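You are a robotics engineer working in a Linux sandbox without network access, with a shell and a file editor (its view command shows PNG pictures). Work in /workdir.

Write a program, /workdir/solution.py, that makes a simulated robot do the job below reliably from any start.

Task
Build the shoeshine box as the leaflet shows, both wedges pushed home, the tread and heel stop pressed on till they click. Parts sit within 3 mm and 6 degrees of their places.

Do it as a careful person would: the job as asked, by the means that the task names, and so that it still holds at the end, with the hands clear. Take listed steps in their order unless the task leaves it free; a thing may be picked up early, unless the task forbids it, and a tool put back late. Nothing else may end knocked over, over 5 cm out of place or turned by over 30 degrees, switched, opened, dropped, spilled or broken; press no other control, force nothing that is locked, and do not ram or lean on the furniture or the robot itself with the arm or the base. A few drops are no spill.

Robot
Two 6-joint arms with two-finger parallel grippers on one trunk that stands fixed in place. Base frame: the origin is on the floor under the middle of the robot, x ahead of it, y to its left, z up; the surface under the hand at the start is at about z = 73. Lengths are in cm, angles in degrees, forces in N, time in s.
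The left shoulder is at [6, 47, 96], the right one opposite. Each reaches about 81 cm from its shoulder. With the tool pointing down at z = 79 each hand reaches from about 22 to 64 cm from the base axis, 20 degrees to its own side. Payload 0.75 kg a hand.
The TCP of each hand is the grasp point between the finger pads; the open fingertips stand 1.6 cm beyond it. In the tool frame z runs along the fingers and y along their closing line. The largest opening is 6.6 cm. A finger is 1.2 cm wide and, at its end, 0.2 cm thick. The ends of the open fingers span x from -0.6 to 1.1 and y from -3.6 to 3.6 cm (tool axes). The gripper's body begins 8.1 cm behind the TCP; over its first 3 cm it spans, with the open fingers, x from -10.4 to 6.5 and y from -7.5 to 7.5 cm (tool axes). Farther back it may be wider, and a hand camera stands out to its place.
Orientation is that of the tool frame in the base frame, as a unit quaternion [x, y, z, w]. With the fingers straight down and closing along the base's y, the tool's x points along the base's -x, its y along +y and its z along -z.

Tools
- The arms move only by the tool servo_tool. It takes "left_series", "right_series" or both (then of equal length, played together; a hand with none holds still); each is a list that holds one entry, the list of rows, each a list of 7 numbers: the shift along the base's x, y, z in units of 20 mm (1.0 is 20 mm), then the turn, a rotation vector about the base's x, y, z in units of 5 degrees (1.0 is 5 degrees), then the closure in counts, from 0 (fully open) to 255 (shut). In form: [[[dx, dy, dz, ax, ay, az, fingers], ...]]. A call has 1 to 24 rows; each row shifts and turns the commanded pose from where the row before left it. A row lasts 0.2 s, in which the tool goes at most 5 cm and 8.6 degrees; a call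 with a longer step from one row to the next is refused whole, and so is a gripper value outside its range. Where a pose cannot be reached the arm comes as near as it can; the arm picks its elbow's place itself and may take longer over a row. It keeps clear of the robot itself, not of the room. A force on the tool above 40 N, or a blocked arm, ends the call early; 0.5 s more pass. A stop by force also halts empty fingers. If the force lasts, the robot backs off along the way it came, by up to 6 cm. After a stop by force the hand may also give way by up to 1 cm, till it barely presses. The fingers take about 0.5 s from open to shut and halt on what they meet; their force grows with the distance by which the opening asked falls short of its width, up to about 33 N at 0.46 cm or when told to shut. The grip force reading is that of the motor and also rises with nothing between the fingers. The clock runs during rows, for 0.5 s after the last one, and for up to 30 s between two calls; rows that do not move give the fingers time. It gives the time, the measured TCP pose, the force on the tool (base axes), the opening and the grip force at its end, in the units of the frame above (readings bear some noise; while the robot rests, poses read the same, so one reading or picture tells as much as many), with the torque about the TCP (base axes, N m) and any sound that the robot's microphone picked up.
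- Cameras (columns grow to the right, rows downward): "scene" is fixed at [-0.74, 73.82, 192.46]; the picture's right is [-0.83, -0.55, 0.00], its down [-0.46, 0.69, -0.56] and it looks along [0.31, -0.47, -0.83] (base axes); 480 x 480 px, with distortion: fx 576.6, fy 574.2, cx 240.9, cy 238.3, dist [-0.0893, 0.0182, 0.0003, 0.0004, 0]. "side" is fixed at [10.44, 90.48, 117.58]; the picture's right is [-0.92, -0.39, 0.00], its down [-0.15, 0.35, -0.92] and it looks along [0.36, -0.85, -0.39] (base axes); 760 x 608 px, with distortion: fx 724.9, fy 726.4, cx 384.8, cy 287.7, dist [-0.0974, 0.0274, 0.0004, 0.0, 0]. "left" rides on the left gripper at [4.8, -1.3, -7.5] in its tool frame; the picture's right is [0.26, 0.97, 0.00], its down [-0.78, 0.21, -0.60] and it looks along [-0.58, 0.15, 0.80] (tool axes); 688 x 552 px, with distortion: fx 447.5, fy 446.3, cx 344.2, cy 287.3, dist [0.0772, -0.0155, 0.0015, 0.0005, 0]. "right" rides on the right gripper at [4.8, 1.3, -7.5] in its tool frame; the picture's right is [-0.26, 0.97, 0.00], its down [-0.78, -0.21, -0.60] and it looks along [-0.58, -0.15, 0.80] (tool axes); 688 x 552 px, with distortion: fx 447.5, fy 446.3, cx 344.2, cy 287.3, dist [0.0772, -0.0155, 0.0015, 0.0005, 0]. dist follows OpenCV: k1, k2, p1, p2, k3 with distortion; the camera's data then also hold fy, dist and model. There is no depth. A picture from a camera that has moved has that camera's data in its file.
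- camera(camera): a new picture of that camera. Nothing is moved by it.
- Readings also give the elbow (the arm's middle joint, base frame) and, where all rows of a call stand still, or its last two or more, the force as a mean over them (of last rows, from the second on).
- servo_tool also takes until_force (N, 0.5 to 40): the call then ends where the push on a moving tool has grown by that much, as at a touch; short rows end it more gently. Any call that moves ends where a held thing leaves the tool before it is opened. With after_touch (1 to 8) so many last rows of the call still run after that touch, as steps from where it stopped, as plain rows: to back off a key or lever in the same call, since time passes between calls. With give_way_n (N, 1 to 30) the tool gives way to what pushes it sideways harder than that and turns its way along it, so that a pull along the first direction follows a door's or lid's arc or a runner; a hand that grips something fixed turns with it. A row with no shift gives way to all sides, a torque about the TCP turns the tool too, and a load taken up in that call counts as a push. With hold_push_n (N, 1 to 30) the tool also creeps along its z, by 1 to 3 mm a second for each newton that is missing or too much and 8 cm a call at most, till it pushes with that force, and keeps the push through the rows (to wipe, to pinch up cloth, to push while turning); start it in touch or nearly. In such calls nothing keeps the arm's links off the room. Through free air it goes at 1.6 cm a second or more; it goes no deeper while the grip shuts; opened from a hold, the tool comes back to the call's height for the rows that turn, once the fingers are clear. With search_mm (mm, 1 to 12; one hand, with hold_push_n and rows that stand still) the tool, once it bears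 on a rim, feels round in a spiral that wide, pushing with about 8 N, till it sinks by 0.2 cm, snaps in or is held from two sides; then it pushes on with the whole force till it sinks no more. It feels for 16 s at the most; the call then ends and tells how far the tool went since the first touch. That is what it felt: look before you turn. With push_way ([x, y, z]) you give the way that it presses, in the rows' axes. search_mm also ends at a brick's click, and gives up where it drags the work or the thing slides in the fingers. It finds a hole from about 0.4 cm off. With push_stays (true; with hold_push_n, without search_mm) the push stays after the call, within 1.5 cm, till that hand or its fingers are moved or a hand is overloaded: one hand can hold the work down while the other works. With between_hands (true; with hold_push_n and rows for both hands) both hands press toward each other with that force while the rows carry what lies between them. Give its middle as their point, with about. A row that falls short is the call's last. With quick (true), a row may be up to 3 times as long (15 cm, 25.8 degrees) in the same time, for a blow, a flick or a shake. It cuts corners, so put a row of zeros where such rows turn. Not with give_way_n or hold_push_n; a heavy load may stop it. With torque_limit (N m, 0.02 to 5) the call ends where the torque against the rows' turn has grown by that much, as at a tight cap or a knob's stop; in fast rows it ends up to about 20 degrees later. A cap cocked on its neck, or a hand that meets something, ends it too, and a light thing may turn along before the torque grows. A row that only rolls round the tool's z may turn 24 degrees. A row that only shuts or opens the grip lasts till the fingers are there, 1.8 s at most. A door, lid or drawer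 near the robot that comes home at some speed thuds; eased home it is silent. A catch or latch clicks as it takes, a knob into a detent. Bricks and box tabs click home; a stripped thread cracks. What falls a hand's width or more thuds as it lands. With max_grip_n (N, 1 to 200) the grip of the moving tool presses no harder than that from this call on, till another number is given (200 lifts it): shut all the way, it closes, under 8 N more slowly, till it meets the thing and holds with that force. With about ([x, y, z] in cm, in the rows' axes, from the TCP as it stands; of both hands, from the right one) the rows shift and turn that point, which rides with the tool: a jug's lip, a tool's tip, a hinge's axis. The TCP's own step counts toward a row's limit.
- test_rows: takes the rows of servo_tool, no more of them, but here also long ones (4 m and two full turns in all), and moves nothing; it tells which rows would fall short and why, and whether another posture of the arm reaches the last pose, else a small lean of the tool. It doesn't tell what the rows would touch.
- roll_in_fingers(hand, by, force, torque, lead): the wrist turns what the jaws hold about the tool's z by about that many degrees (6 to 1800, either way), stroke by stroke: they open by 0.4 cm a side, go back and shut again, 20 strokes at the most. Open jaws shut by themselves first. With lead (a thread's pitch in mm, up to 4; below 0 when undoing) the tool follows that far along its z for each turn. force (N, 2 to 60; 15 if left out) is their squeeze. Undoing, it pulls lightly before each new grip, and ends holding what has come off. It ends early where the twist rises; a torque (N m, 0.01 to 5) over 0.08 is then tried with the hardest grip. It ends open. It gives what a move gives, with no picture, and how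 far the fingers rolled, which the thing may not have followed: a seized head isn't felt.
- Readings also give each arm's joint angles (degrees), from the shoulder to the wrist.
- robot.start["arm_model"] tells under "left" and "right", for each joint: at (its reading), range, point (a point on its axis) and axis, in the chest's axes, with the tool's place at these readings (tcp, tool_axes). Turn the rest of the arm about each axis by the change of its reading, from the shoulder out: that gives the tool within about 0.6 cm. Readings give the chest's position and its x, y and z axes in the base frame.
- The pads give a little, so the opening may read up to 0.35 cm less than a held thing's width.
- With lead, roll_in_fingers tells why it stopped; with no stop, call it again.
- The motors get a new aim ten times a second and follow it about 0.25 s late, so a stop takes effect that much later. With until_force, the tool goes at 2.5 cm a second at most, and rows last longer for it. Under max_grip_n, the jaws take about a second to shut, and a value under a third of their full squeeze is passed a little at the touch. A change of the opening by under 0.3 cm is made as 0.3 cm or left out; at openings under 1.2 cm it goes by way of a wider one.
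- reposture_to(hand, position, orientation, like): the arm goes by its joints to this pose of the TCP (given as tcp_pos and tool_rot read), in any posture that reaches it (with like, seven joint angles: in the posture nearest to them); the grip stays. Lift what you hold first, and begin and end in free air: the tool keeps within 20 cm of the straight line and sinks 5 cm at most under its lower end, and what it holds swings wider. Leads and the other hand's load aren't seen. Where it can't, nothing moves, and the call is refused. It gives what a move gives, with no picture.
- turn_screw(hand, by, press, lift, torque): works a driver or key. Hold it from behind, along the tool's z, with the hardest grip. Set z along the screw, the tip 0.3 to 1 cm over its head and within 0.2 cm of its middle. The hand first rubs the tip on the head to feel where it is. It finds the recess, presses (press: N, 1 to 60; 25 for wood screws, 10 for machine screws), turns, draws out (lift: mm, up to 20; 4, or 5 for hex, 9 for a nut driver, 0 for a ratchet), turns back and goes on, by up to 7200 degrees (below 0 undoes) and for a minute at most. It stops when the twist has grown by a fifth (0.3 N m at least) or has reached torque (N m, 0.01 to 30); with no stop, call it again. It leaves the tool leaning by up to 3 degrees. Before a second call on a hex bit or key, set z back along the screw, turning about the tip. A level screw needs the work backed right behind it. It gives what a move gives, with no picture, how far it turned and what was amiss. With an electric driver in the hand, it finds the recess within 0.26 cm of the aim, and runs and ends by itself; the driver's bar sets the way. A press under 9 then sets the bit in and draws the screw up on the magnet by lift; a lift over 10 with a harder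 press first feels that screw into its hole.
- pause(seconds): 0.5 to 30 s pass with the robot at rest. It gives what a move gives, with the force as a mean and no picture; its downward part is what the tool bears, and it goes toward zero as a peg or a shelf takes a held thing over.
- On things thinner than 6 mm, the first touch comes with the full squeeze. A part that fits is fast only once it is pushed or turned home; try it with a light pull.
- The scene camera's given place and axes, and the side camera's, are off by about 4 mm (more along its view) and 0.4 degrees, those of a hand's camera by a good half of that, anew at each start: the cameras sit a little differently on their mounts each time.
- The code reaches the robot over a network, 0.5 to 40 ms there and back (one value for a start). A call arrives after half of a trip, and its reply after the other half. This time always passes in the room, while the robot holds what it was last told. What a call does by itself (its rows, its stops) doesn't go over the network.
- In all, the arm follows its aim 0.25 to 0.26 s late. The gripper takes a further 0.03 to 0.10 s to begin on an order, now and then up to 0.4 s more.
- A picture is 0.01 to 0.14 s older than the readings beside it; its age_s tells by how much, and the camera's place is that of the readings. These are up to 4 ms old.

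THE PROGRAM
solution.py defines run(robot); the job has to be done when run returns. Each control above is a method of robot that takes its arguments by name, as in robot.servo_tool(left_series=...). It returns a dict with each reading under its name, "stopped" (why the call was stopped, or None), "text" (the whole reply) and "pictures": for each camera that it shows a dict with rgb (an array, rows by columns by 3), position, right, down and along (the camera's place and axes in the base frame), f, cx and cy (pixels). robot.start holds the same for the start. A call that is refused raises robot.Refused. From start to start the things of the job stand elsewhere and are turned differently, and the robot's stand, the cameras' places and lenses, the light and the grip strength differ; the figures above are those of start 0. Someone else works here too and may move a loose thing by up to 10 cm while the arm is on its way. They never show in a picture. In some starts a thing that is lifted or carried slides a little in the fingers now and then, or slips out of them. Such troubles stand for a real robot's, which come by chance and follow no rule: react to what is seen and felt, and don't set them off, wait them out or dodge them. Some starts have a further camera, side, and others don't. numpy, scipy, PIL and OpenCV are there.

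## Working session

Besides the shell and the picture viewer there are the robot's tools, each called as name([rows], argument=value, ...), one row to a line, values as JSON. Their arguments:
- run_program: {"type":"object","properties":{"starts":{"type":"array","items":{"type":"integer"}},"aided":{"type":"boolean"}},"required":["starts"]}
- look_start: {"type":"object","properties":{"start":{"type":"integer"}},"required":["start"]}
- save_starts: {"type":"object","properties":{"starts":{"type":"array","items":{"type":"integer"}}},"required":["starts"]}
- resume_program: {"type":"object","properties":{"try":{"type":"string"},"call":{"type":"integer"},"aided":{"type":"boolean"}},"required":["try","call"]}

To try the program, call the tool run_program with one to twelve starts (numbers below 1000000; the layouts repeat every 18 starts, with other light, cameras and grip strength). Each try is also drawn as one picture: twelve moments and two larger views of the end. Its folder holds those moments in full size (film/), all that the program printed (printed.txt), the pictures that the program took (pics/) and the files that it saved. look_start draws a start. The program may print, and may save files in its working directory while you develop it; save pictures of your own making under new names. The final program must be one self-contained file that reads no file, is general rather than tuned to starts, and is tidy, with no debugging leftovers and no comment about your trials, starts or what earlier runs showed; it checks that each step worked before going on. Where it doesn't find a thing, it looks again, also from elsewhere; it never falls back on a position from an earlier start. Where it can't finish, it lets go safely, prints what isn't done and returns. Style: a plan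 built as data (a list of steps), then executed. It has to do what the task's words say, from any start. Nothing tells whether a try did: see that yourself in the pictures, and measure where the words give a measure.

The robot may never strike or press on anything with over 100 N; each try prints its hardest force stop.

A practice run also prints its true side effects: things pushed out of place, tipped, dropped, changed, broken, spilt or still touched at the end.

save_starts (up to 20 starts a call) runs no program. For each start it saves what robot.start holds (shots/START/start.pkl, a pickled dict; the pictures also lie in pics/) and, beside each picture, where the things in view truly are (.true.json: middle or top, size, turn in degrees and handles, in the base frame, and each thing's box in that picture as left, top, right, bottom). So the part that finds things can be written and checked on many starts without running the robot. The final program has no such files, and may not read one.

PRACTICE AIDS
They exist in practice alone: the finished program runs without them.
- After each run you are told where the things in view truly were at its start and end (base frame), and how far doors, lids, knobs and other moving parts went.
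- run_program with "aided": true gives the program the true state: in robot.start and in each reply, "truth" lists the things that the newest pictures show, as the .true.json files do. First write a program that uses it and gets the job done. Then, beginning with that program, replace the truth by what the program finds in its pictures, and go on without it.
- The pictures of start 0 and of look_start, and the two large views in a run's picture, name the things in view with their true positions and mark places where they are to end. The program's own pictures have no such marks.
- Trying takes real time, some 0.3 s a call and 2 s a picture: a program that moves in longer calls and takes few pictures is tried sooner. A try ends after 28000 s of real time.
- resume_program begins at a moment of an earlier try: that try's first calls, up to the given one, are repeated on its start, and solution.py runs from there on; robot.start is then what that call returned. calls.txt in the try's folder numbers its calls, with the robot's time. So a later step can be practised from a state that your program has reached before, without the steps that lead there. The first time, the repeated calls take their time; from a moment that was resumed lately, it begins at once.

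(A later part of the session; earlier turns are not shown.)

```bash
cd /workdir; sed -n 280,310p src/40_planning.py; sed -n 1,20p src/50_workshop.py; cat src/55_making_room.py
```

```text
            return total.min(), poses[some[total.argmin()]]
    return np.inf, None


def vantages(scene, arm, obstacle, point, distances):
    """Postures, clear of all things, from which the arm's camera sees a point between and beyond its fingers."""
    grid = np.array(list(itertools.product(range(0, 360, 20), (12, 27, 43, 60, 78), distances, range(0, 360, 30))), float)
    sight = turn(Z, grid[:, 0]) @ turn(Y, 90 + grid[:, 1]) @ turn(Z, grid[:, 3])
    eye = frame(sight, point - grid[:, 2:3] * sight[..., 2])
    q = arm.solve(eye @ inverse(frame(turn(Y, -24), (4.8, 1.3 * arm.linkage.sign, -7.5))))
    cost = strain(q) + np.abs(q - arm.q).max(1) / 150
    q, cost = q.reshape(-1, 12, 6), np.nan_to_num(cost, nan=np.inf, posinf=np.inf).reshape(-1, 12)
    order = np.argsort(cost, 1)[:, :2]
    q, cost = np.take_along_axis(q, order[..., None], 1), np.take_along_axis(cost, order, 1)
    kept = cost < 4
    if kept.any():
        kept[kept] = ((scene.room(arm, q[kept], WIDEST, scene.things) > 2) & (crowding(arm, q[kept], WIDEST) == 0)
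                      & (ball_gap(bulk(arm, q[kept]), obstacle) > 3.5))
    kept[:, 1] &= ~kept[:, 0]
    return q[kept], cost[kept]


def telling(view, thing, things, pivot):
    """How much a view tells of a thing's pose about a pivot, as an information matrix."""
    points, ways, weight = outline(view, thing, things, 40)
    sight = points - view.eye
    pull = unit(np.cross(ways, sight)) * view.matrix[0, 0] / np.linalg.norm(sight, axis=1, keepdims=True)
    twists = np.c_[pull, np.cross(points - pivot, pull) / 6]
    weight = weight / (1 + (np.linalg.norm(points - pivot, axis=1) / 8) ** 2)
    return (twists.T * weight) @ twists / 4


# ---------------------------------------------------------------- hands and eyes together

SURVEY = np.array([
    (-25, 5, 95, 10, 110, -30), (25, -15, 120, -45, 65, -105), (45, 0, 115, -60, 65, -110), (60, 5, 100, -45, 45, -110),
    (45, 10, 85, -25, 65, -130), (55, 30, 55, -30, 75, -125), (10, 5, 90, 10, 110, 0), (55, 35, 50, 20, 105, 50),
    (35, 30, 50, 30, 90, 100), (0, -30, 125, 35, 80, 75), (0, 0, 100, 40, 65, 70)], float)
LIFT, ABOVE_ALL = 4.5, 107.0
FLAT_KINDS = (FLOOR, BRIDGE, TRAY, FOOTREST)
SMALL_KINDS = (TREAD, PILLAR, WEDGE, HEEL)
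PART_KINDS = (BRIDGE, FOOTREST, SIDE, DIVIDER, END, *SMALL_KINDS)
SQUASH = {TREAD: 1.5, PILLAR: 0.75}


class Workshop:
    """The robot with what it knows of the table, and its basic skills."""

    def __init__(self, robot):
        self.rig, self.scene = Rig(robot), Scene()


# ---------------------------------------------------------------- moving loose parts about

AWKWARD, EASY_ENOUGH, DETOUR, HOPELESS = 8, 16, 25, 45
PUT_DOWN = {HEEL: [(90, 0), (112, 2), (180, 0)], PILLAR: [(0, 0), (90, 5)], TREAD: [(0, 3)],
            END: [(0, 4), (90, 8)], SIDE: [(0, 0), (90, 8)], DIVIDER: [(0, 0), (90, 8)]}


def transfer_costs(shop, arm, kind, pose, shifts, things, choices=None):
    """For each grasp, the cost of holding a part in a pose, and the twin of that pose in which it is least."""
    poses = pose @ kind.twins
    costs = hold_costs(shop.scene, arm, choices or GRASPS[kind], poses, shifts, things)
    return costs.min(0), poses[costs.argmin(0)]


@dataclass
class Transfer:
    """A way to move a part: the poses in which the grasp takes it and gives it."""
    cost: float = np.inf
    arm: Arm = None
    grasp: Grasp = None
    start: np.ndarray = None
    end: np.ndarray = None


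def best_transfer(shop, part, pose, shifts, around=None):
    """The cheapest way to bring a part to a pose, with these things around."""
    kind, best = part.kind, Transfer()
    around = shop.scene.but(part) if around is None else around
    legs = ((part.pose, [LIFT * Z], around + [part]), (pose, shifts, around + [Thing(kind, pose)]))
    for arm in shop.arms:
        rough = sum(transfer_costs(shop, arm, kind, p, s, None)[0] for p, s, _ in legs) + [g.cost for g in GRASPS[kind]]
        choices = [GRASPS[kind][k] for k in np.argsort(rough)[:2400 // len(kind.twins)] if rough[k] < best.cost]
        if choices:
            (taking, starts), (giving, ends) = (transfer_costs(shop, arm, kind, *leg, choices) for leg in legs)
            costs = taking + giving + [grasp.cost for grasp in choices]
            g = costs.argmin()
            if costs[g] < best.cost:
                best = Transfer(costs[g], arm, choices[g], starts[g], ends[g])
    return best


def pick_up(shop, part, transfer, pose):
    """Takes a part, and names its pose so that the transfer ends with it in this pose."""
    part.pose = transfer.start
    note(" grasp", transfer.arm.side, part.kind.name, transfer.cost, transfer.grasp.width, (transfer.start @ transfer.grasp.pose)[:3, 2], (transfer.end @ transfer.grasp.pose)[:3, 2], transfer.arm.solve(transfer.end @ transfer.grasp.pose))
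    shop.take(transfer.arm, part, transfer.grasp)
    twin = inverse(transfer.end) @ pose
    part.pose, transfer.arm.grasp = part.pose @ twin, transfer.arm.grasp @ twin


def gap_between(things, others):
    skin = np.vstack([thing.skin for thing in things])
    return min((other.distance(skin).min() for other in others), default=np.inf)


def free_places(shop, part):
    """Poses in which a part can be put down safely and out of the way, and a cost for each."""
    kind, random, count = part.kind, np.random.default_rng(0), 12000
    others = shop.scene.but(part) + [ghost for ghost in shop.reserved if ghost.kind is not kind]
    rolls, dislike = random.choice(PUT_DOWN.get(kind, [(0, 0)]), count).T
    rests = {roll: kind.resting(turn(X, roll)) for roll in set(rolls)}
    yaws = np.where(np.arange(count) % 2, random.uniform(0, 360, count), 90 * random.integers(0, 4, count))
    poses = at(*random.uniform((23, -50), (62, 45), (count, 2)).T, 0, yaws) @ np.array([rests[roll] for roll in rolls])
    points = carry(poses, np.vstack([kind.skin[::len(kind.skin) // 20 + 1], kind.hull[::len(kind.hull) // 24 + 1]]))
    plan, surroundings = table_plan(others), shop.scene.surroundings
    gap = plan(points).min(1)
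    kept = np.flatnonzero((gap > 1.3) & (table_plan([], surroundings.top)(points).min(1) > 0.3))[:500]
    points = carry(poses[kept], np.vstack([kind.skin, (kind.skin + kind.middle) / 2]))
    gap[kept] = plan(points).min(1)
    kept = kept[(gap[kept] > 1.3) & (surroundings.distance(points).min(1) > 1)]
    stands = [Thing(kind, tray.pose @ at(-4.5, -4, 2.4, yaw)) for tray in shop.scene.of(TRAY) if kind is TREAD
              for yaw in (0, 20, 70, 90, 110, 160)]
    own = [thing.pose for thing in stands + shop.reserved if thing.kind is kind
           and gap_between([thing], [other for other in others if other.kind is not TRAY]) > 0.7]
    return (np.vstack([poses[kept], np.reshape(own, (-1, 4, 4))]),
            np.r_[dislike[kept] + 1.2 * np.maximum(4 - gap[kept], 0), np.zeros(len(own))])


def rough_costs(shop, kind, places, leg):
    """For each place, about what it costs to move a part between there and the pose of a leg."""
    totals = [np.full(len(places), np.inf)]
    for arm in shop.arms:
        costs = transfer_costs(shop, arm, kind, *leg)[0] + [grasp.cost for grasp in GRASPS[kind]]
        kept = [g for g in np.argsort(costs)[:70] if np.isfinite(costs[g])]
        for twin in kind.twins[::len(kind.twins) // 8 + 1] if kept and len(places) else ():
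            held = hold_costs(shop.scene, arm, [GRASPS[kind][g] for g in kept], places @ twin, [])
            totals.append((held + costs[kept]).min(1))
    return np.min(totals, 0)


def best_stop(shop, part, pose, shifts, then, waiting):
    """The best place to put a part down, such that it can be brought from there to a pose with things then around.

    It is kept away from the waiting parts. Returns the whole cost, the transfer to that place, and the place.
    """
    kind, (places, cramped) = part.kind, free_places(shop, part)
    if waiting and len(places):
        cramped = cramped + 2 * np.maximum(6 - table_plan(waiting)(carry(places, kind.hull)).min(1), 0)
    rough = (cramped + rough_costs(shop, kind, places, (part.pose, [LIFT * Z], shop.scene.things))
             + np.minimum(rough_costs(shop, kind, places, (pose, shifts, then)), DETOUR + 5))
    best = (np.inf, None, None)
    for tries in range(min(len(places), 100)):
        k = rough.argmin()
        if not rough[k] < best[0] - 1 or (tries > 24 and best[1]):
            break
        first = best_transfer(shop, part, places[k], [3 * Z])
        if first.arm:
            there = Thing(kind, places[k])
            second = best_transfer(shop, there, pose, shifts, then).cost
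            if second > DETOUR:
                second = min(second, DETOUR + taking_cost(shop, there, then), HOPELESS)
            best = min(best, (cramped[k] + first.cost + second, first, places[k]), key=lambda option: option[0])
        unlike = np.abs(places - places[k])[:, :3].max((1, 2))
        rough += 3 * (unlike < 1.2) + (unlike < 5) * (not first.arm)
        rough[k] = np.inf
    return best


def put_away(shop, arm):
    """Sets down what an arm holds, on the best free place that it reaches with the grasp that it has."""
    part, scene = arm.held, shop.scene
    places, cramped = free_places(shop, part)
    poses, cramped = (places[:, None] @ part.kind.twins).reshape(-1, 4, 4), np.repeat(cramped, len(part.kind.twins))
    held = [arm.hold]
    costs = hold_costs(scene, arm, held, poses, [])[:, 0] + cramped + np.linalg.norm(poses[:, :3, 3] - part.middle, axis=1) / 10
    some = np.argsort(costs)[:100]
    costs = costs[some] + hold_costs(scene, arm, held, poses[some], [], scene.but(part))[:, 0]
    if np.isinf(costs.min(initial=np.inf)):
        raise Trouble(f"there is no place to put the {part.kind.name} down")
    shop.set_down(arm, poses[some[costs.argmin()]])


def empty_hands(shop, but=None):
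    for arm in shop.arms:
        if arm.held and arm is not but:
            put_away(shop, arm)


def first_touch(part, point, way):
    line = point - np.arange(part.kind.reach, 0, -0.05)[:, None] * way
    return line[np.argmax(part.distance(line) < 0.05)]


def best_rake(shop, part):
    """The best way to slide a part into the open, by a push from behind or with the fingertips on top of it.

    Returns the arm, its pose at the touch, the way it comes, the shift, and the small parts that are in the way.
    """
    small = [other for other in shop.loose(*SMALL_KINDS) if other is not part and other not in lying_on(shop, part)]
    solid, firm = shop.scene.but(part, *small, *lying_on(shop, part)), table_plan([], shop.scene.surroundings.top)
    across = part.pose[:3, 1] if abs(part.pose[2, 1]) < 0.7 else part.pose[:3, 2]
    ways = [unit(across * (s, s, 0)) for s in (1, -1)] if part.kind.reach > 5 else turn(Z, np.arange(0, 360, 30)) @ X
    options, best = [], (np.inf,)
    for way, far in itertools.product(ways, (1.5, 2.2, 3, 4.5, 6, 9, 13)):
        moved = [Thing(part.kind, shifted(part.pose, way * far * k / 3)) for k in (1, 2, 3)]
        if gap_between(moved, solid) > min(0.5, gap_between([part], solid) - 0.1) and firm(moved[-1].middle) > min(2, firm(part.middle) - 0.4):
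            hit = [other for other in small if gap_between(moved, [other]) < min(0.5, gap_between([part], [other]) - 0.1)]
            short = Thing(part.kind, shifted(part.pose, way * (far - 0.6)))
            after = max(taking_cost(shop, there, solid + [other for other in small if other not in hit]) for there in (short, moved[-1]))
            options.append((after + far / 3 + 4 * len(hit), way, far, hit))
    for cost, way, far, hit in sorted(options, key=lambda option: option[0]):
        touches = [(first_touch(part, np.r_[part.middle[:2], part.skin[:, 2].min() + 0.6], way), way, 0)]
        if part.kind.reach > 5 and np.ptp(part.skin[:, 2]) < 2:
            touches.append((first_touch(part, part.middle, -Z), -Z, 5))
        for arm, (point, coming, dislike) in itertools.product(shop.arms, touches):
            if cost + dislike < best[0]:
                poke, pose = best_poke(shop.scene, arm, part, point, coming, way * far)
                best = min(best, (cost + dislike + poke, arm, pose, coming, way * far, hit), key=lambda option: option[0])
    return best[1:]


def rake(shop, part, arm, pose, coming, shift):
    note(" rake", part.kind.name, arm.side, coming, shift)
    rig, start, riders = shop.rig, shifted(pose, -1.2 * coming), lying_on(shop, part)
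    pressed = shifted(pose, 0.3 * coming * Z)
    rig.grip(arm, 0)
    shop.travel(arm, backed(start))
    rig.settle(arm, start, within=(0.2, 0.2, 0.12), step=0.7)
    rig.follow(arm, np.vstack([rig.line(arm, pressed, 0.3), rig.line(arm, shifted(pressed, shift), 0.3, pressed)]), dwell=2)
    note("  raked", twist_to(shifted(pressed, shift), arm.tool), rig.reply[arm.side + "_wrist_force"])
    rig.slide(arm, shifted(arm.tool, -0.9 * coming), 0.4)
    rig.slide(arm, backed(arm.tool), 0.8)
    for thing in [part, *riders]:
        thing.pose = shifted(thing.pose, shift)


def lying_on(shop, thing):
    return [other for other in shop.loose() if other is not thing and other.middle[2] > thing.middle[2] + 0.2
            and gap_between([other], [thing]) < 0.3]


def taking_cost(shop, part, around):
    return min(transfer_costs(shop, arm, part.kind, part.pose, [LIFT * Z], around + [part])[0].min() for arm in shop.arms)


def hindrance(shop, part, waiting):
    """A loose neighbour that keeps the hands from a part, if there is one."""
    near = [other for other in shop.loose(*SMALL_KINDS, FOOTREST, BRIDGE)
            if other not in (part, *waiting) and gap_between([other], [part]) < 8]
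    near.sort(key=lambda other: gap_between([other], [part]) + other.kind.reach / 5)
    now, alone = (min(taking_cost(shop, part, shop.scene.but(part, *gone)), 30) for gone in ([], near))
    if alone > now - 1:
        return None
    without = [taking_cost(shop, part, shop.scene.but(part, other)) for other in near]
    return near[np.argmin(without)] if min(without) < now - 1 else max(
        near, key=lambda other: taking_cost(shop, part, shop.scene.but(part, *near) + [other]))


def loosen(shop, part, waiting=()):
    """Makes one move that helps the hands to get at a part: takes a neighbour away, or rakes the part out."""
    neighbour = hindrance(shop, part, waiting)
    suffices = neighbour and neighbour.kind.reach <= part.kind.reach and taking_cost(shop, part, []) < AWKWARD
    push = None if suffices else best_rake(shop, part)
    if push and not push[-1]:
        rake(shop, part, *push[:-1])
        shop.inspect(part, 5)
    elif push or neighbour:
        move_aside(shop, push[-1][0] if push else neighbour, (*waiting, part))
    else:
        raise Trouble(f"no hand gets at the {part.kind.name}")


def draw_rack_out(shop, part):
    """Slides the rack a little, once at most, if a board in it stands too near the robot to be taken well."""
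    rack = shop.scene.of(RACK)[0]
    way, riders = rack.pose[:3, 1], lying_on(shop, rack)
    shift = 2.5 * way
    if shop.rack_drawn or part not in riders:
        return
    if taking_cost(shop, part, []) < taking_cost(shop, Thing(part.kind, shifted(part.pose, shift)), []) + 5:
        return
    moved, others = Thing(RACK, shifted(rack.pose, shift)), shop.scene.but(rack, *riders)
    cheek = carry(rack.pose, np.array([0, CHEEKS[-8][0], 2.2]))
    cost, pose, arm = min(((*best_poke(shop.scene, arm, rack, cheek, way, shift), arm) for arm in shop.arms), key=lambda p: p[0])
    note(" rack", cost, gap_between([moved], others))
    if np.isfinite(cost) and gap_between([moved], others) > 0.2:
        shop.rack_drawn = True
        rake(shop, rack, arm, pose, way, shift)
        shop.inspect(part, 3)


def bring_within_reach(shop, part, pose, shifts, then=None, waiting=()):
    """Uncovers a part and moves it about till one grasp can bring it to a pose. Returns that transfer.

    Given the things that will stand around then, the part is only put in a good place for that.
    """
    if part in waiting:
        raise Trouble(f"the {part.kind.name} is hemmed in")
    for other in lying_on(shop, part):
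        move_aside(shop, other, (*waiting, part))
    shop.inspect(part)
    draw_rack_out(shop, part)
    for moves in range(7):
        direct = Transfer() if then else best_transfer(shop, part, pose, shifts)
        if direct.cost < EASY_ENOUGH:
            return direct
        cost, transfer, place = best_stop(shop, part, pose, shifts, then or shop.scene.but(part), waiting)
        note(" direct", direct.cost, "stop", cost, place is not None and place[:3, 3])
        if direct.cost < cost + 4:
            return direct
        if not transfer:
            loosen(shop, part, waiting)
            continue
        pick_up(shop, part, transfer, place)
        shop.set_down(transfer.arm, place)
        shop.inspect(part, 3)
        if then and (cost < HOPELESS or moves > 1):
            return None
    raise Trouble(f"no grasp takes the {part.kind.name} where it has to go")
```

```bash
cd /workdir; cat src/60_assembly.py; cat src/70_plan.py
```

```text
# ---------------------------------------------------------------- the box and its joints

SEATS = {
    FLOOR: [at()],
    END: [at(-11.5, 0, 1.7, 90), at(11.5, 0, 1.7, 90)],
    SIDE: [at(0, -6.2, 1.7), at(0, 6.2, 1.7)],
    DIVIDER: [at(-3.8, 0, 1.7, 90), at(3.8, 0, 1.7, 90)],
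    BRIDGE: [at(0, 0, 15.2)],
    WEDGE: [at(12, 0, 16.6, 180), at(-12, 0, 16.6)],
    PILLAR: [at(5, 0, 16.6), at(-5, 0, 16.6)],
    FOOTREST: [at(0, 0, 20.0)],
    TREAD: [at(5, 0, 21.2)],
    HEEL: [at(-7.6, 0, 21.2, 90)],
}


@dataclass
class Joint:
    """How a kind of part goes in: onto which kind, touching it where, and along which way of its own.

    Counted back along that way from the seat, it hovers at clear, meets its mate at entry and is let go at rest.
    """
    onto: Kind
    touches: list
    clear: float
    entry: float
    rest: float = 0.0
    spare: float = 0.3
    way: np.ndarray = field(default_factory=lambda: -Z)


JOINTS = {
    END: Joint(FLOOR, [(3.5, 0, 0), (-3.5, 0, 0)], 3.2, 1.2),
    SIDE: Joint(END, [(11.5, 0, 3.5), (-11.5, 0, 3.5)], 9.0, 3.5),
    DIVIDER: Joint(SIDE, [(6.2, 0, 3.5), (-6.2, 0, 3.5)], 9.0, 3.5),
    BRIDGE: Joint(END, [(11.5, 0, 4.0), (-11.5, 0, 4.0)], 6.3, 4.2),
    WEDGE: Joint(END, [(0.5, 0, 0.5)], 4.7, 2.9, 0.4, 1.0, X),
    PILLAR: Joint(BRIDGE, [(0, 0, 0)], 3.1, 1.1),
    FOOTREST: Joint(PILLAR, [(5, 0, 0.5), (-5, 0, 0.5)], 3.1, 1.1),
    TREAD: Joint(FOOTREST, [(2.2, 0, 0), (-2.2, 0, 0)], 2.8, 0.8, spare=0.6),
    HEEL: Joint(FOOTREST, [(1.3, 0, 0), (-1.3, 0, 0)], 2.8, 0.8, spare=0.6),
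}


def mates(shop, kind, seat):
    """For each touch of a part in this seat, the part of the box that it touches there."""
    built = [thing for thing in shop.box if thing.kind is JOINTS[kind].onto]
    return [min(built, key=lambda thing: np.linalg.norm(thing.seat[:3, 3] - point))
            for point in carry(seat, JOINTS[kind].touches)]


def target(shop, kind, seat):
    """The pose in which a part fits its mates as they truly stand."""
    touches, met = carry(seat, JOINTS[kind].touches), mates(shop, kind, seat)
    frames = [mate.pose @ inverse(mate.seat) for mate in met]
    points = np.array([carry(pose, point) for pose, point in zip(frames, touches)])
    yaw = heading(frames[0])
    if met[0] is not met[-1]:
        is_now, should = (np.degrees(np.arctan2(*(p[0] - p[1])[1::-1])) for p in (points, touches))
        yaw = is_now - should
    return frame(place=points.mean(0)) @ at(yaw=yaw) @ frame(place=-touches.mean(0)) @ seat


def drawn_back(kind, pose, far):
    """A part's pose so far before its seat. One that slides in sideways is kept a little above its bed."""
    way = JOINTS[kind].way
    return pose @ frame(place=-far * way + (1 + way[2]) * np.clip(0.1 * (far - 0.3), 0, 0.25) * Z)


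def approach(kind, pose):
    """Where a part that belongs in a pose is let go, and the shifts from there that it passes on the way."""
    joint = JOINTS[kind]
    rest, *before = (drawn_back(kind, pose, far) for far in (joint.rest, joint.entry, joint.clear))
    return rest, [stop[:3, 3] - rest[:3, 3] for stop in before]


def beside(kind, pose, goal):
    """How far each touch of a part lies from its place, in the part's axes."""
    return (carry(pose, JOINTS[kind].touches) - carry(goal, JOINTS[kind].touches)) @ goal[:3, :3]


def sits(kind, off):
    joint = JOINTS[kind]
    return (np.abs(off) < 0.35 + np.abs(joint.way) * (joint.rest + joint.spare - 0.35)).all()


def seated(shop, seat):
    return next((thing for thing in shop.box if thing.seat is seat), None)


# ---------------------------------------------------------------- getting the floor to where both hands can work

def foreseen(shop, part):
    """Where a loose part will go, its shifts on the way, and the things that will stand around by then."""
    kind, earlier = part.kind, list(SEATS)[:list(SEATS).index(part.kind)]
    free = [shop.site @ seat for seat in SEATS[kind] if not seated(shop, seat)]
    alike = sorted(shop.loose(kind), key=lambda thing: -thing.middle[1])
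    pose = sorted(free, key=lambda pose: -pose[1, 3])[min(alike.index(part), len(free) - 1)]
    built = [Thing(other, shop.site @ seat) for other in earlier for seat in SEATS[other]]
    return *approach(kind, pose), built + [thing for thing in shop.scene.but(part) if thing.kind not in earlier]


def move_aside(shop, part, waiting=()):
    note("move aside", part.kind.name, part.middle)
    bring_within_reach(shop, part, *foreseen(shop, part), waiting)


def drags(start, site):
    """Ways to slide the floor to a site, as equally many poses each: turning early, late, and either way round."""
    steps, ways = np.linspace(0, 1, 13), []
    swing = wrapped(heading(site) - heading(start), 180)
    for angle, early in itertools.product((swing, swing - 180 * np.sign(swing))[:1 + (abs(swing) > 70)], (0.5, 0.1, 0.9)):
        turned, moved = (np.interp(steps, (0, 0.5, 1), (0, share, 1)) for share in (early, 1 - early))
        ways.append(at(*(start[:2, 3] + moved[:, None] * (site - start)[:2, 3]).T, TABLE, heading(start) + turned * angle))
    return np.array(ways)


def best_drag(shop, way, things):
    """The cost, arm and grasp for sliding the floor along a way by the strip beyond a slot, and how far that goes."""
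    best = (np.inf, None, None, 0)
    for arm in shop.arms:
        first = hold_costs(shop.scene, arm, STRIP_GRASPS, way[:1], [], things)[0] + [grasp.cost for grasp in STRIP_GRASPS]
        choices = [STRIP_GRASPS[g] for g in np.argsort(first)[:40]]
        along = np.maximum.accumulate(hold_costs(shop.scene, arm, choices, way[::2], [], things)) + [g.cost for g in choices]
        costs = (along + 3 * np.arange(len(along))[::-1, None])[2:]
        last, g = np.unravel_index(costs.argmin(), costs.shape)
        best = min(best, (costs[last, g], arm, choices[g], 2 * last + 5), key=lambda option: option[0])
    return best


def bridge_lane(shop, site):
    """The best place for the bridge to wait, between the site and the robot."""
    fixed = table_plan(shop.scene.of(RACK, TRAY, SIDE))
    lanes = [Thing(BRIDGE, at(max(27.3, shop.scene.surroundings.edge + 3.3), y, TABLE, 90)) for y in site[1, 3] + np.arange(-12, 13)]
    return min(lanes, key=lambda lane: abs(lane.middle[1] - site[1, 3]) / 4 + 20 * max(1.5 - fixed(lane.skin).min(), 0)
               + sum(part.kind.reach / 2 for part in shop.loose(*SMALL_KINDS, FOOTREST) if gap_between([part], [lane]) < 1))


def choose_site(shop, bother):
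    """Picks the place for the box, for easy reach and with few parts in the way. Returns the floor's way there.

    The bother is the cost of moving the floor at all.
    """
    floor, surroundings, solid = shop.needed(FLOOR)[0], shop.scene.surroundings, shop.scene.of(RACK, TRAY, SIDE, DIVIDER, END)
    fixed, rim, options = table_plan(solid), FLOOR.skin[FLOOR.skin[:, 2] > 1][::4], []
    loose = [(part.kind, part.skin[::len(part.kind.skin) // 40 + 1]) for part in shop.loose(*SMALL_KINDS, BRIDGE, FOOTREST)]
    nearest = max(41, surroundings.edge + 16.8)
    grid = itertools.product(np.arange(nearest, 50), np.arange(-4, 9), (86, 91, 96))
    for x, y, yaw in [(*floor.pose[:2, 3], heading(floor.pose) % 180), *grid]:
        ways = drags(floor.pose, at(x, y, TABLE, yaw))
        points = carry(ways, rim)
        tight = np.minimum(fixed(points), surroundings.distance(points) + 0.5).min(2)
        costs = (((x - 38) / 2.7) ** 2 + ((y - 2.5) / 2.7) ** 2 + ((yaw - 91) / 5) ** 2 + max(0.8 * (x - 43) - y, 0) ** 2
                 + 2 * np.maximum(2 - tight[:, -1], 0) ** 2 + bother * bool(options) + 0.1 * np.arange(len(ways))
                 + 40 * np.maximum(np.minimum(tight[:, 0] - 0.3, 1.0) - tight.min(1), 0))
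        evicts = np.zeros(len(ways), bool)
        for kind, skin in loose:
            gaps = (np.abs(carry(inverse(ways), skin)[..., :2]) - FLOOR.half[:2]).max(-1).min(-1)
            crowded = (gaps.min(1) < np.minimum(gaps[:, 0] - 0.2, 0.8)) | (gaps[:, -1] < 1.2)
            if kind is BRIDGE:
                evicts = crowded = crowded | (np.abs(carry(inverse(ways[0, -1]), skin.mean(0))[:2]) < (19, 13.2)).all()
                costs = costs + crowded * (2.5 + 40 * np.maximum(nearest - 9.7 - points[..., 0].min((1, 2)), 0) + 40 * (x < nearest))
            costs = costs + 1.5 * crowded
        options += zip(costs, ways, evicts)
    best = (np.inf,)
    for cost, way, evicts in sorted(options, key=lambda option: option[0])[:25]:
        if cost < best[0] - 1:
            moves = apart(way[0], way[-1])[0] + apart(way[0], way[-1])[1] > 1.5
            best = min(best, (cost + (best_drag(shop, way, solid)[0] if moves else 0), way, evicts), key=lambda option: option[0])
    if np.isinf(best[0]):
        raise Trouble("no hand can drag the floor")
    cost, way, evicts = best
    shop.site = at(*way[-1, :2, 3], TABLE, heading(way[-1]) % 180)
    shop.reserved = [Thing(FLOOR, pose) for pose in way] + [bridge_lane(shop, shop.site)] * int(evicts)
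    note("site", cost, shop.site[:2, 3], heading(shop.site), "from", floor.pose[:2, 3], heading(floor.pose), "to", heading(way[-1]), evicts)
    return way


def in_the_way(shop, cleared):
    """The next loose part that has to be moved before the floor goes to its site, if any."""
    swept, now = table_plan(shop.reserved[1:]), table_plan(shop.reserved[:1])
    for part in shop.loose(*SMALL_KINDS) + shop.loose(FOOTREST):
        gap = swept(part.skin).min()
        if gap < max(min(0.7, now(part.skin).min() - 0.3), 0.1):
            return part
        if gap < 10 and part not in cleared and part.kind is not FOOTREST:
            cleared.append(part)
            if taking_cost(shop, part, foreseen(shop, part)[2]) > min(taking_cost(shop, part, shop.scene.but(part)), 30) + 3:
                return part
    bridge = shop.needed(BRIDGE)[0]
    if shop.reserved[-1].kind is BRIDGE and (bridge not in cleared or table_plan(shop.reserved[1:-1])(bridge.skin).min() < 0.1):
        cleared.append(bridge)
        return bridge
    return None


def drag(shop, floor, way):
    cost, arm, grasp, count = best_drag(shop, way, shop.scene.but(floor))
    if np.isinf(cost):
        near = sorted(shop.loose(*SMALL_KINDS), key=lambda part: table_plan(shop.reserved)(part.middle))
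        if not near:
            raise Trouble("no hand can drag the floor")
        return move_aside(shop, near[0])
    note(" drag", arm.side, cost, count, (floor.pose @ grasp.pose)[:3, 2:].T.ravel())
    shop.reach_for(arm, floor, grasp)
    tools = np.vstack([between(a, b, 0.6, 2) for a, b in zip(way, way[1:count])]) @ inverse(way[0]) @ arm.tool
    try:
        shop.rig.follow(arm, arm.solve(tools), dwell=2)
        lag = (tools[-1] - arm.tool)[:3, 3] * (1, 1, 0)
        shop.rig.slide(arm, shifted(tools[-1], lag.clip(-2, 2)), 0.4)
        shop.rig.slide(arm, arm.tool)
    finally:
        shop.let_go(arm)
        floor.pose = at(*floor.pose[:2, 3], TABLE, heading(floor.pose))
    shop.inspect(floor, 7)


def lay_floor(shop):
    """Clears a site that both hands reach well and drags the floor there."""
    floor, bridge, cleared, bother = shop.needed(FLOOR)[0], shop.needed(BRIDGE)[0], [], 3
    empty_hands(shop)
    shop.inspect(floor)
    for _ in range(16):
        way = choose_site(shop, bother)
        if taking_cost(shop, bridge, []) > AWKWARD:
            shop.inspect(bridge)
            loosen(shop, bridge)
        elif part := in_the_way(shop, cleared):
            move_aside(shop, part)
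        elif sum(apart(way[0], way[-1])) > 1.5:
            drag(shop, floor, way)
            bother *= 1.6
        else:
            floor.pose, floor.seat, shop.reserved = shop.site, SEATS[FLOOR][0], []
            return
    raise Trouble("the floor does not get to its site")


# ---------------------------------------------------------------- putting parts into their seats

DITHER = np.array([(0, 0), (0, 0), (1, 0), (-1, 0), (0, 1), (0, -1), (1, 1), (-1, -1), (1, -1), (-1, 1)]) * 0.1


def measure_box(shop, views, own=(), groups=(), shift=0.25):
    """Measures the box as a whole, and then some of its parts each on its own."""
    whole = Group([thing for thing in shop.box if not any(thing in group.things for group in groups)],
                  lying(shift, 3 * shift, 0.05, 0.1))
    shop.measure(views, [whole, *groups])
    if shop.has_moved(views, whole, lying(1.5, 5, 0.01, 0.01)):
        shop.measure(views, [whole, *groups])
    if whole.support < 0.35:
        raise Trouble("the box is not where it was")
    singles = [Group([thing], lying(0.06, 0.4, 0.04, 0.3)) for thing in own]
    shop.measure(views, singles + [Group(g.things, g.spread / 3) for g in groups], 4)


class Insertion:
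    """Guides the part that an arm holds into its seat, while the other hand watches."""

    BITE = 0.33

    def __init__(self, shop, arm, seat):
        self.shop, self.rig, self.arm, self.seat, self.part = shop, shop.rig, arm, seat, arm.held
        self.kind, self.joint, self.eye = arm.held.kind, JOINTS[arm.held.kind], shop.rig.other(arm)
        self.mates, self.aside = list(dict.fromkeys(mates(shop, self.kind, seat))), np.zeros(3)

    @property
    def goal(self):
        return target(self.shop, self.kind, self.seat)

    @property
    def tip(self):
        return carry(self.part.pose, np.mean(self.joint.touches, 0))

    @property
    def lefts(self):
        """How far each touch of the part still is from its place."""
        return -beside(self.kind, self.part.pose, self.goal) @ self.joint.way

    @property
    def left(self):
        return self.lefts.mean()

    @property
    def off(self):
        """How far the part's touches lie beside their way."""
        return beside(self.kind, self.part.pose, drawn_back(self.kind, self.goal, self.left))

    def tool_at(self, far):
        return drawn_back(self.kind, self.goal, far) @ frame(place=self.aside) @ inverse(self.arm.grasp)

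    def hover(self, far):
        return self.tool_at(far)

    def dip(self):
        self.rig.slide(self.arm, self.tool_at(self.joint.entry - 0.5), 0.2)

    def draw_back(self, far):
        self.rig.slide(self.arm, shifted(self.arm.tool, (self.left - far) * self.goal[:3, :3] @ self.joint.way), 0.5)

    def watch(self, views, count, shift):
        shop, arm = self.shop, self.arm
        shop.check_grip(arm)
        mouth = carry(drawn_back(self.kind, self.goal, self.joint.entry), np.mean(self.joint.touches, 0))
        last = self.tool_at(self.joint.rest)
        views = shop.look(self.eye, [self.part, *self.mates], mouth, count, [*views, shop.picture(arm)],
                          spared=arm.solve(np.array([last, backed(last)])))
        held = shop.in_hand(arm, shift, 12 * shift)
        measure_box(shop, views, self.mates, [held], shift)
        if shop.has_slid(arm, views, held.support):
            measure_box(shop, views, self.mates, [shop.in_hand(arm, 0.1, 1.2)], shift)
        note("  seen", self.left, self.off.ravel())
        return views

    def astray(self, tool):
        """How far the part's touches lie beside where they would be with the tool in a pose."""
        off = beside(self.kind, self.part.pose, tool @ self.arm.grasp)
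        return np.abs(off * (1 - np.abs(self.joint.way))).max()

    def enter(self):
        """Feels for the mouth of the joint, with a new look after each miss."""
        arm, joint, near = self.arm, self.joint, self.joint.entry + 0.4
        views = self.watch([], 2, 0.22)
        self.rig.settle(arm, self.hover(joint.clear), self.tip, (0.15, 0.15, 0.3))
        for attempt, aside in enumerate(DITHER):
            self.aside = np.r_[aside, 0] if joint.way[2] else np.r_[0, aside]
            self.rig.settle(arm, self.hover(near), self.tip, (0.08, 0.08, 0.2), 0.8)
            earlier = [] if attempt else views
            self.watch([*earlier, self.shop.picture(self.eye)], 2 if attempt else 3, 0.12 if attempt else 0.08)
            if self.astray(self.hover(near)) > 0.06:
                self.rig.settle(arm, self.hover(near), self.tip, (0.05, 0.05, 0.2))
            note("  mouth", self.left, self.off.ravel())
            self.dip()
            note("  pecked", self.left, self.off.ravel(), self.rig.reply[arm.side + "_wrist_force"])
            if self.left < joint.entry - self.BITE and not self.caught() and self.push_in():
                return
            self.draw_back(near)
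        raise Trouble(f"the {self.kind.name} does not go in")

    def caught(self):
        """Says whether a long part has gone in at one end only and swung in the fingers. That swing is taken back."""
        if np.ptp(self.joint.touches, axis=0).max() < 9:
            return False
        self.watch([self.shop.picture(self.eye)], 0, 0.12)
        if np.ptp(self.lefts) < 0.35 or self.lefts.max() < self.joint.entry - 0.25:
            return False
        note("  CAUGHT", self.lefts)
        self.rig.slide(self.arm, self.tool_at(self.lefts.max()), 0.2)
        return True

    def push_in(self):
        """Pushes on in short steps, and says whether the part got to where it is let go."""
        stalls, rest = 0, self.joint.rest
        while self.left > rest + 0.06 and stalls < 2:
            before = self.left
            self.rig.slide(self.arm, self.tool_at(max(before - 0.9, rest - 0.25 - 0.2 * stalls)), 0.3)
            note("  pushed", self.left, self.off.ravel(), self.rig.reply[self.arm.side + "_wrist_force"])
            stalls += self.left > before - 0.1
        return self.left < rest + max(self.joint.spare, 0.4 * (self.joint.entry - rest))

    def run(self):
        """Puts the part in and lets it go. A hold that fails twice is not used again."""
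        self.arm.tries += 1
        with self.shop.shunning(self.tool_at(self.joint.rest)) if self.arm.tries > 1 else nullcontext():
            self.shop.travel(self.arm, self.hover(self.joint.clear))
            try:
                self.enter()
            except Trouble:
                self.draw_back(self.joint.clear)
                raise
        self.rig.slide(self.arm, self.arm.tool)
        self.part.seat = self.seat
        self.shop.let_go(self.arm)


class SlantedInsertion(Insertion):
    """An end board's tab has no lead-in across its thickness. So the board is held aslant, one edge of the tab
    is dipped into the slot and laid against its wall, and the board is raised upright along that wall."""

    BITE, SLANT, SLACK = 0.2, 20, 0.33
    STOPS = [(0.2, 0.33, 1.0), (0.22, -0.1, 0.92), (0.4, -0.3, 0.75), (0.62, -0.45, 0.55)]

    def __init__(self, shop, arm, seat):
        super().__init__(shop, arm, seat)
        self.wall = min((1, -1), key=self.cost)

    def cost(self, wall):
        poses = np.array([self.slanted(wall, depth, self.SLACK, 1) for depth in (-2, 0.2)])
        costs = hold_costs(self.shop.scene, self.arm, [self.arm.hold], poses, [], self.shop.scene.but(self.part))
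        return min(costs.max(), 2 * SHUNNED + strain(self.arm.solve(poses @ inverse(self.arm.grasp))).max())

    def slanted(self, wall, depth, slack, share):
        """The board's pose with its tab so deep in the slot and so far from a wall, at a share of the whole slant."""
        over_wall = frame(turn(X, -wall * share * self.SLANT), self.aside + wall * (0.66 - slack) * Y)
        return self.goal @ over_wall @ at(0, -wall * 0.6, self.joint.entry - depth)

    def hover(self, far):
        return self.slanted(self.wall, self.joint.entry - far, self.SLACK, 1) @ inverse(self.arm.grasp)

    def dip(self):
        stops = [self.slanted(self.wall, *stop) @ inverse(self.arm.grasp) for stop in self.STOPS]
        self.rig.settle(self.arm, stops[0], self.tip, (0.15, 0.15, 0.08), 0.25, 2)
        note("  dipped", twist_to(stops[0] @ self.arm.grasp, self.part.pose))
        path = [self.rig.line(self.arm, end, 0.2, start) for start, end in zip(stops, stops[1:])]
        self.rig.follow(self.arm, np.vstack(path), dwell=2)


def misfit(shop, part, count=2):
    """Looks at a part in the box, and returns for each of its touches how far that is from its place.

    If the part does not show, that is unknown, and the next look for it starts from its place.
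    """
    joint, eye = JOINTS[part.kind], max(shop.arms, key=lambda arm: np.linalg.norm(arm.tool[:3, 3] - part.middle))
    views = shop.look(eye, [part], part.middle, count, [shop.picture(arm) for arm in shop.arms])
    group = Group([part], spread(part.pose, 0.12 + 0.15 * np.abs(joint.way), np.full(3, 8 / max(part.kind.reach, 4))))
    measure_box(shop, views, groups=[group])
    goal = target(shop, part.kind, part.seat)
    off = beside(part.kind, part.pose, goal)
    note(" MISFIT", part.kind.name, off.ravel(), spin_of(goal[:3, :3].T @ part.pose[:3, :3]), group.support)
    if group.support < 0.42:
        part.pose, off = goal, off * np.nan
    return off


def mount(shop, kind, seat):
    """Takes a loose part of this kind and puts it into its seat."""
    pose, shifts = approach(kind, target(shop, kind, seat))
    arm = next((arm for arm in shop.arms if arm.held and arm.held.kind is kind and hold_costs(
        shop.scene, arm, [arm.hold], pose[None], shifts, shop.scene.but(arm.held)).max() < SHUNNED), None)
    empty_hands(shop, arm)
    if arm is None:
        part = min(shop.needed(kind), key=lambda thing: min(best_transfer(shop, thing, pose, shifts).cost, 50)
                   + 0.05 * np.linalg.norm(thing.middle - pose[:3, 3]))
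        transfer = bring_within_reach(shop, part, pose, shifts)
        pick_up(shop, part, transfer, pose)
        arm = transfer.arm
    part = arm.held
    (SlantedInsertion if kind is END else Insertion)(shop, arm, seat).run()
    if not sits(kind, misfit(shop, part)) and not sits(kind, misfit(shop, part, 3)):
        part.seat = None
        raise Trouble(f"the {kind.name} does not sit right")


def adopt(shop):
    """Counts those loose parts to the box that have fallen into their seats."""
    for kind, joint in JOINTS.items():
        for seat, part in itertools.product(SEATS[kind], shop.loose(kind)):
            if len(shop.built(joint.onto)) == joint.onto.count and not seated(shop, seat) and part.seat is None:
                goal = target(shop, kind, seat)
                pose = min(part.pose @ kind.twins, key=lambda twin: apart(twin, goal)[1])
                if all(arm.held is not part for arm in shop.arms) and apart(pose, goal)[1] < 10 and sits(kind, beside(kind, pose, goal)):
                    part.pose, part.seat = pose, seat


# ---------------------------------------------------------------- the plan

@dataclass
class Step:
    name: str
    do: callable
    done: callable


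def mounting(kind):
    return [Step(f"put in the {kind.name}" + f" no. {k + 1}" * (kind.count > 1),
                 lambda shop, seat=seat: mount(shop, kind, seat),
                 lambda shop, seat=seat: seated(shop, seat)) for k, seat in enumerate(SEATS[kind])]


def pressing(name, do, *kinds):
    return Step(name, do, lambda shop: sum(part.home for part in shop.built(*kinds)) == sum(kind.count for kind in kinds))


PLAN = [
    Step("find the kit", Workshop.first_survey, lambda shop: shop.scene.surroundings),
    Step("lay the floor ready", lay_floor, lambda shop: shop.box),
    *mounting(END),
    *mounting(SIDE),
    *mounting(DIVIDER),
    *mounting(BRIDGE),
    *mounting(WEDGE),
    pressing("push the wedges home", drive_wedges, WEDGE),
    *mounting(PILLAR),
    *mounting(FOOTREST),
    *mounting(TREAD),
    *mounting(HEEL),
    pressing("press on the tread and the heel stop", click_on, TREAD, HEEL),
]
PATIENCE = 5


def execute(shop):
    """Does the first step that is not done, again and again. After trouble it takes stock and tries anew."""
    failures, last = dict.fromkeys([step.name for step in PLAN], 0), None
    while step := next((step for step in PLAN if not step.done(shop)), None):
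        checkpoint(shop, step.name)
        try:
            if last and shop.scene.surroundings:
                shop.take_stock(getattr(last, "missing", None))
                adopt(shop)
            else:
                step.do(shop)
            last = None
        except (Trouble, ValueError, IndexError, cv2.error) as trouble:
            print(f"{step.name}: {trouble}")
            note(traceback.format_exc(-4))
            failures[step.name], last = failures[step.name] + 1, trouble
            if failures[step.name] > PATIENCE:
                return


def withdraw(shop):
    """Puts down whatever is still held, and takes the hands away."""
    for arm in shop.arms * 2:
        with suppress(Trouble):
            if arm.held and not arm.slipped:
                put_away(shop, arm)
        with suppress(Trouble):
            shop.park(arm)


def run(robot):
    shop = Workshop(robot)
    try:
        execute(shop)
    finally:
        withdraw(shop)
    for step in PLAN:
        if not step.done(shop):
            print("not done:", step.name)
```

View /workdir/runs/026_start66/film/00.png

```text
The path /workdir/runs/026_start66/film/00.png does not exist. Please provide a valid path.
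```

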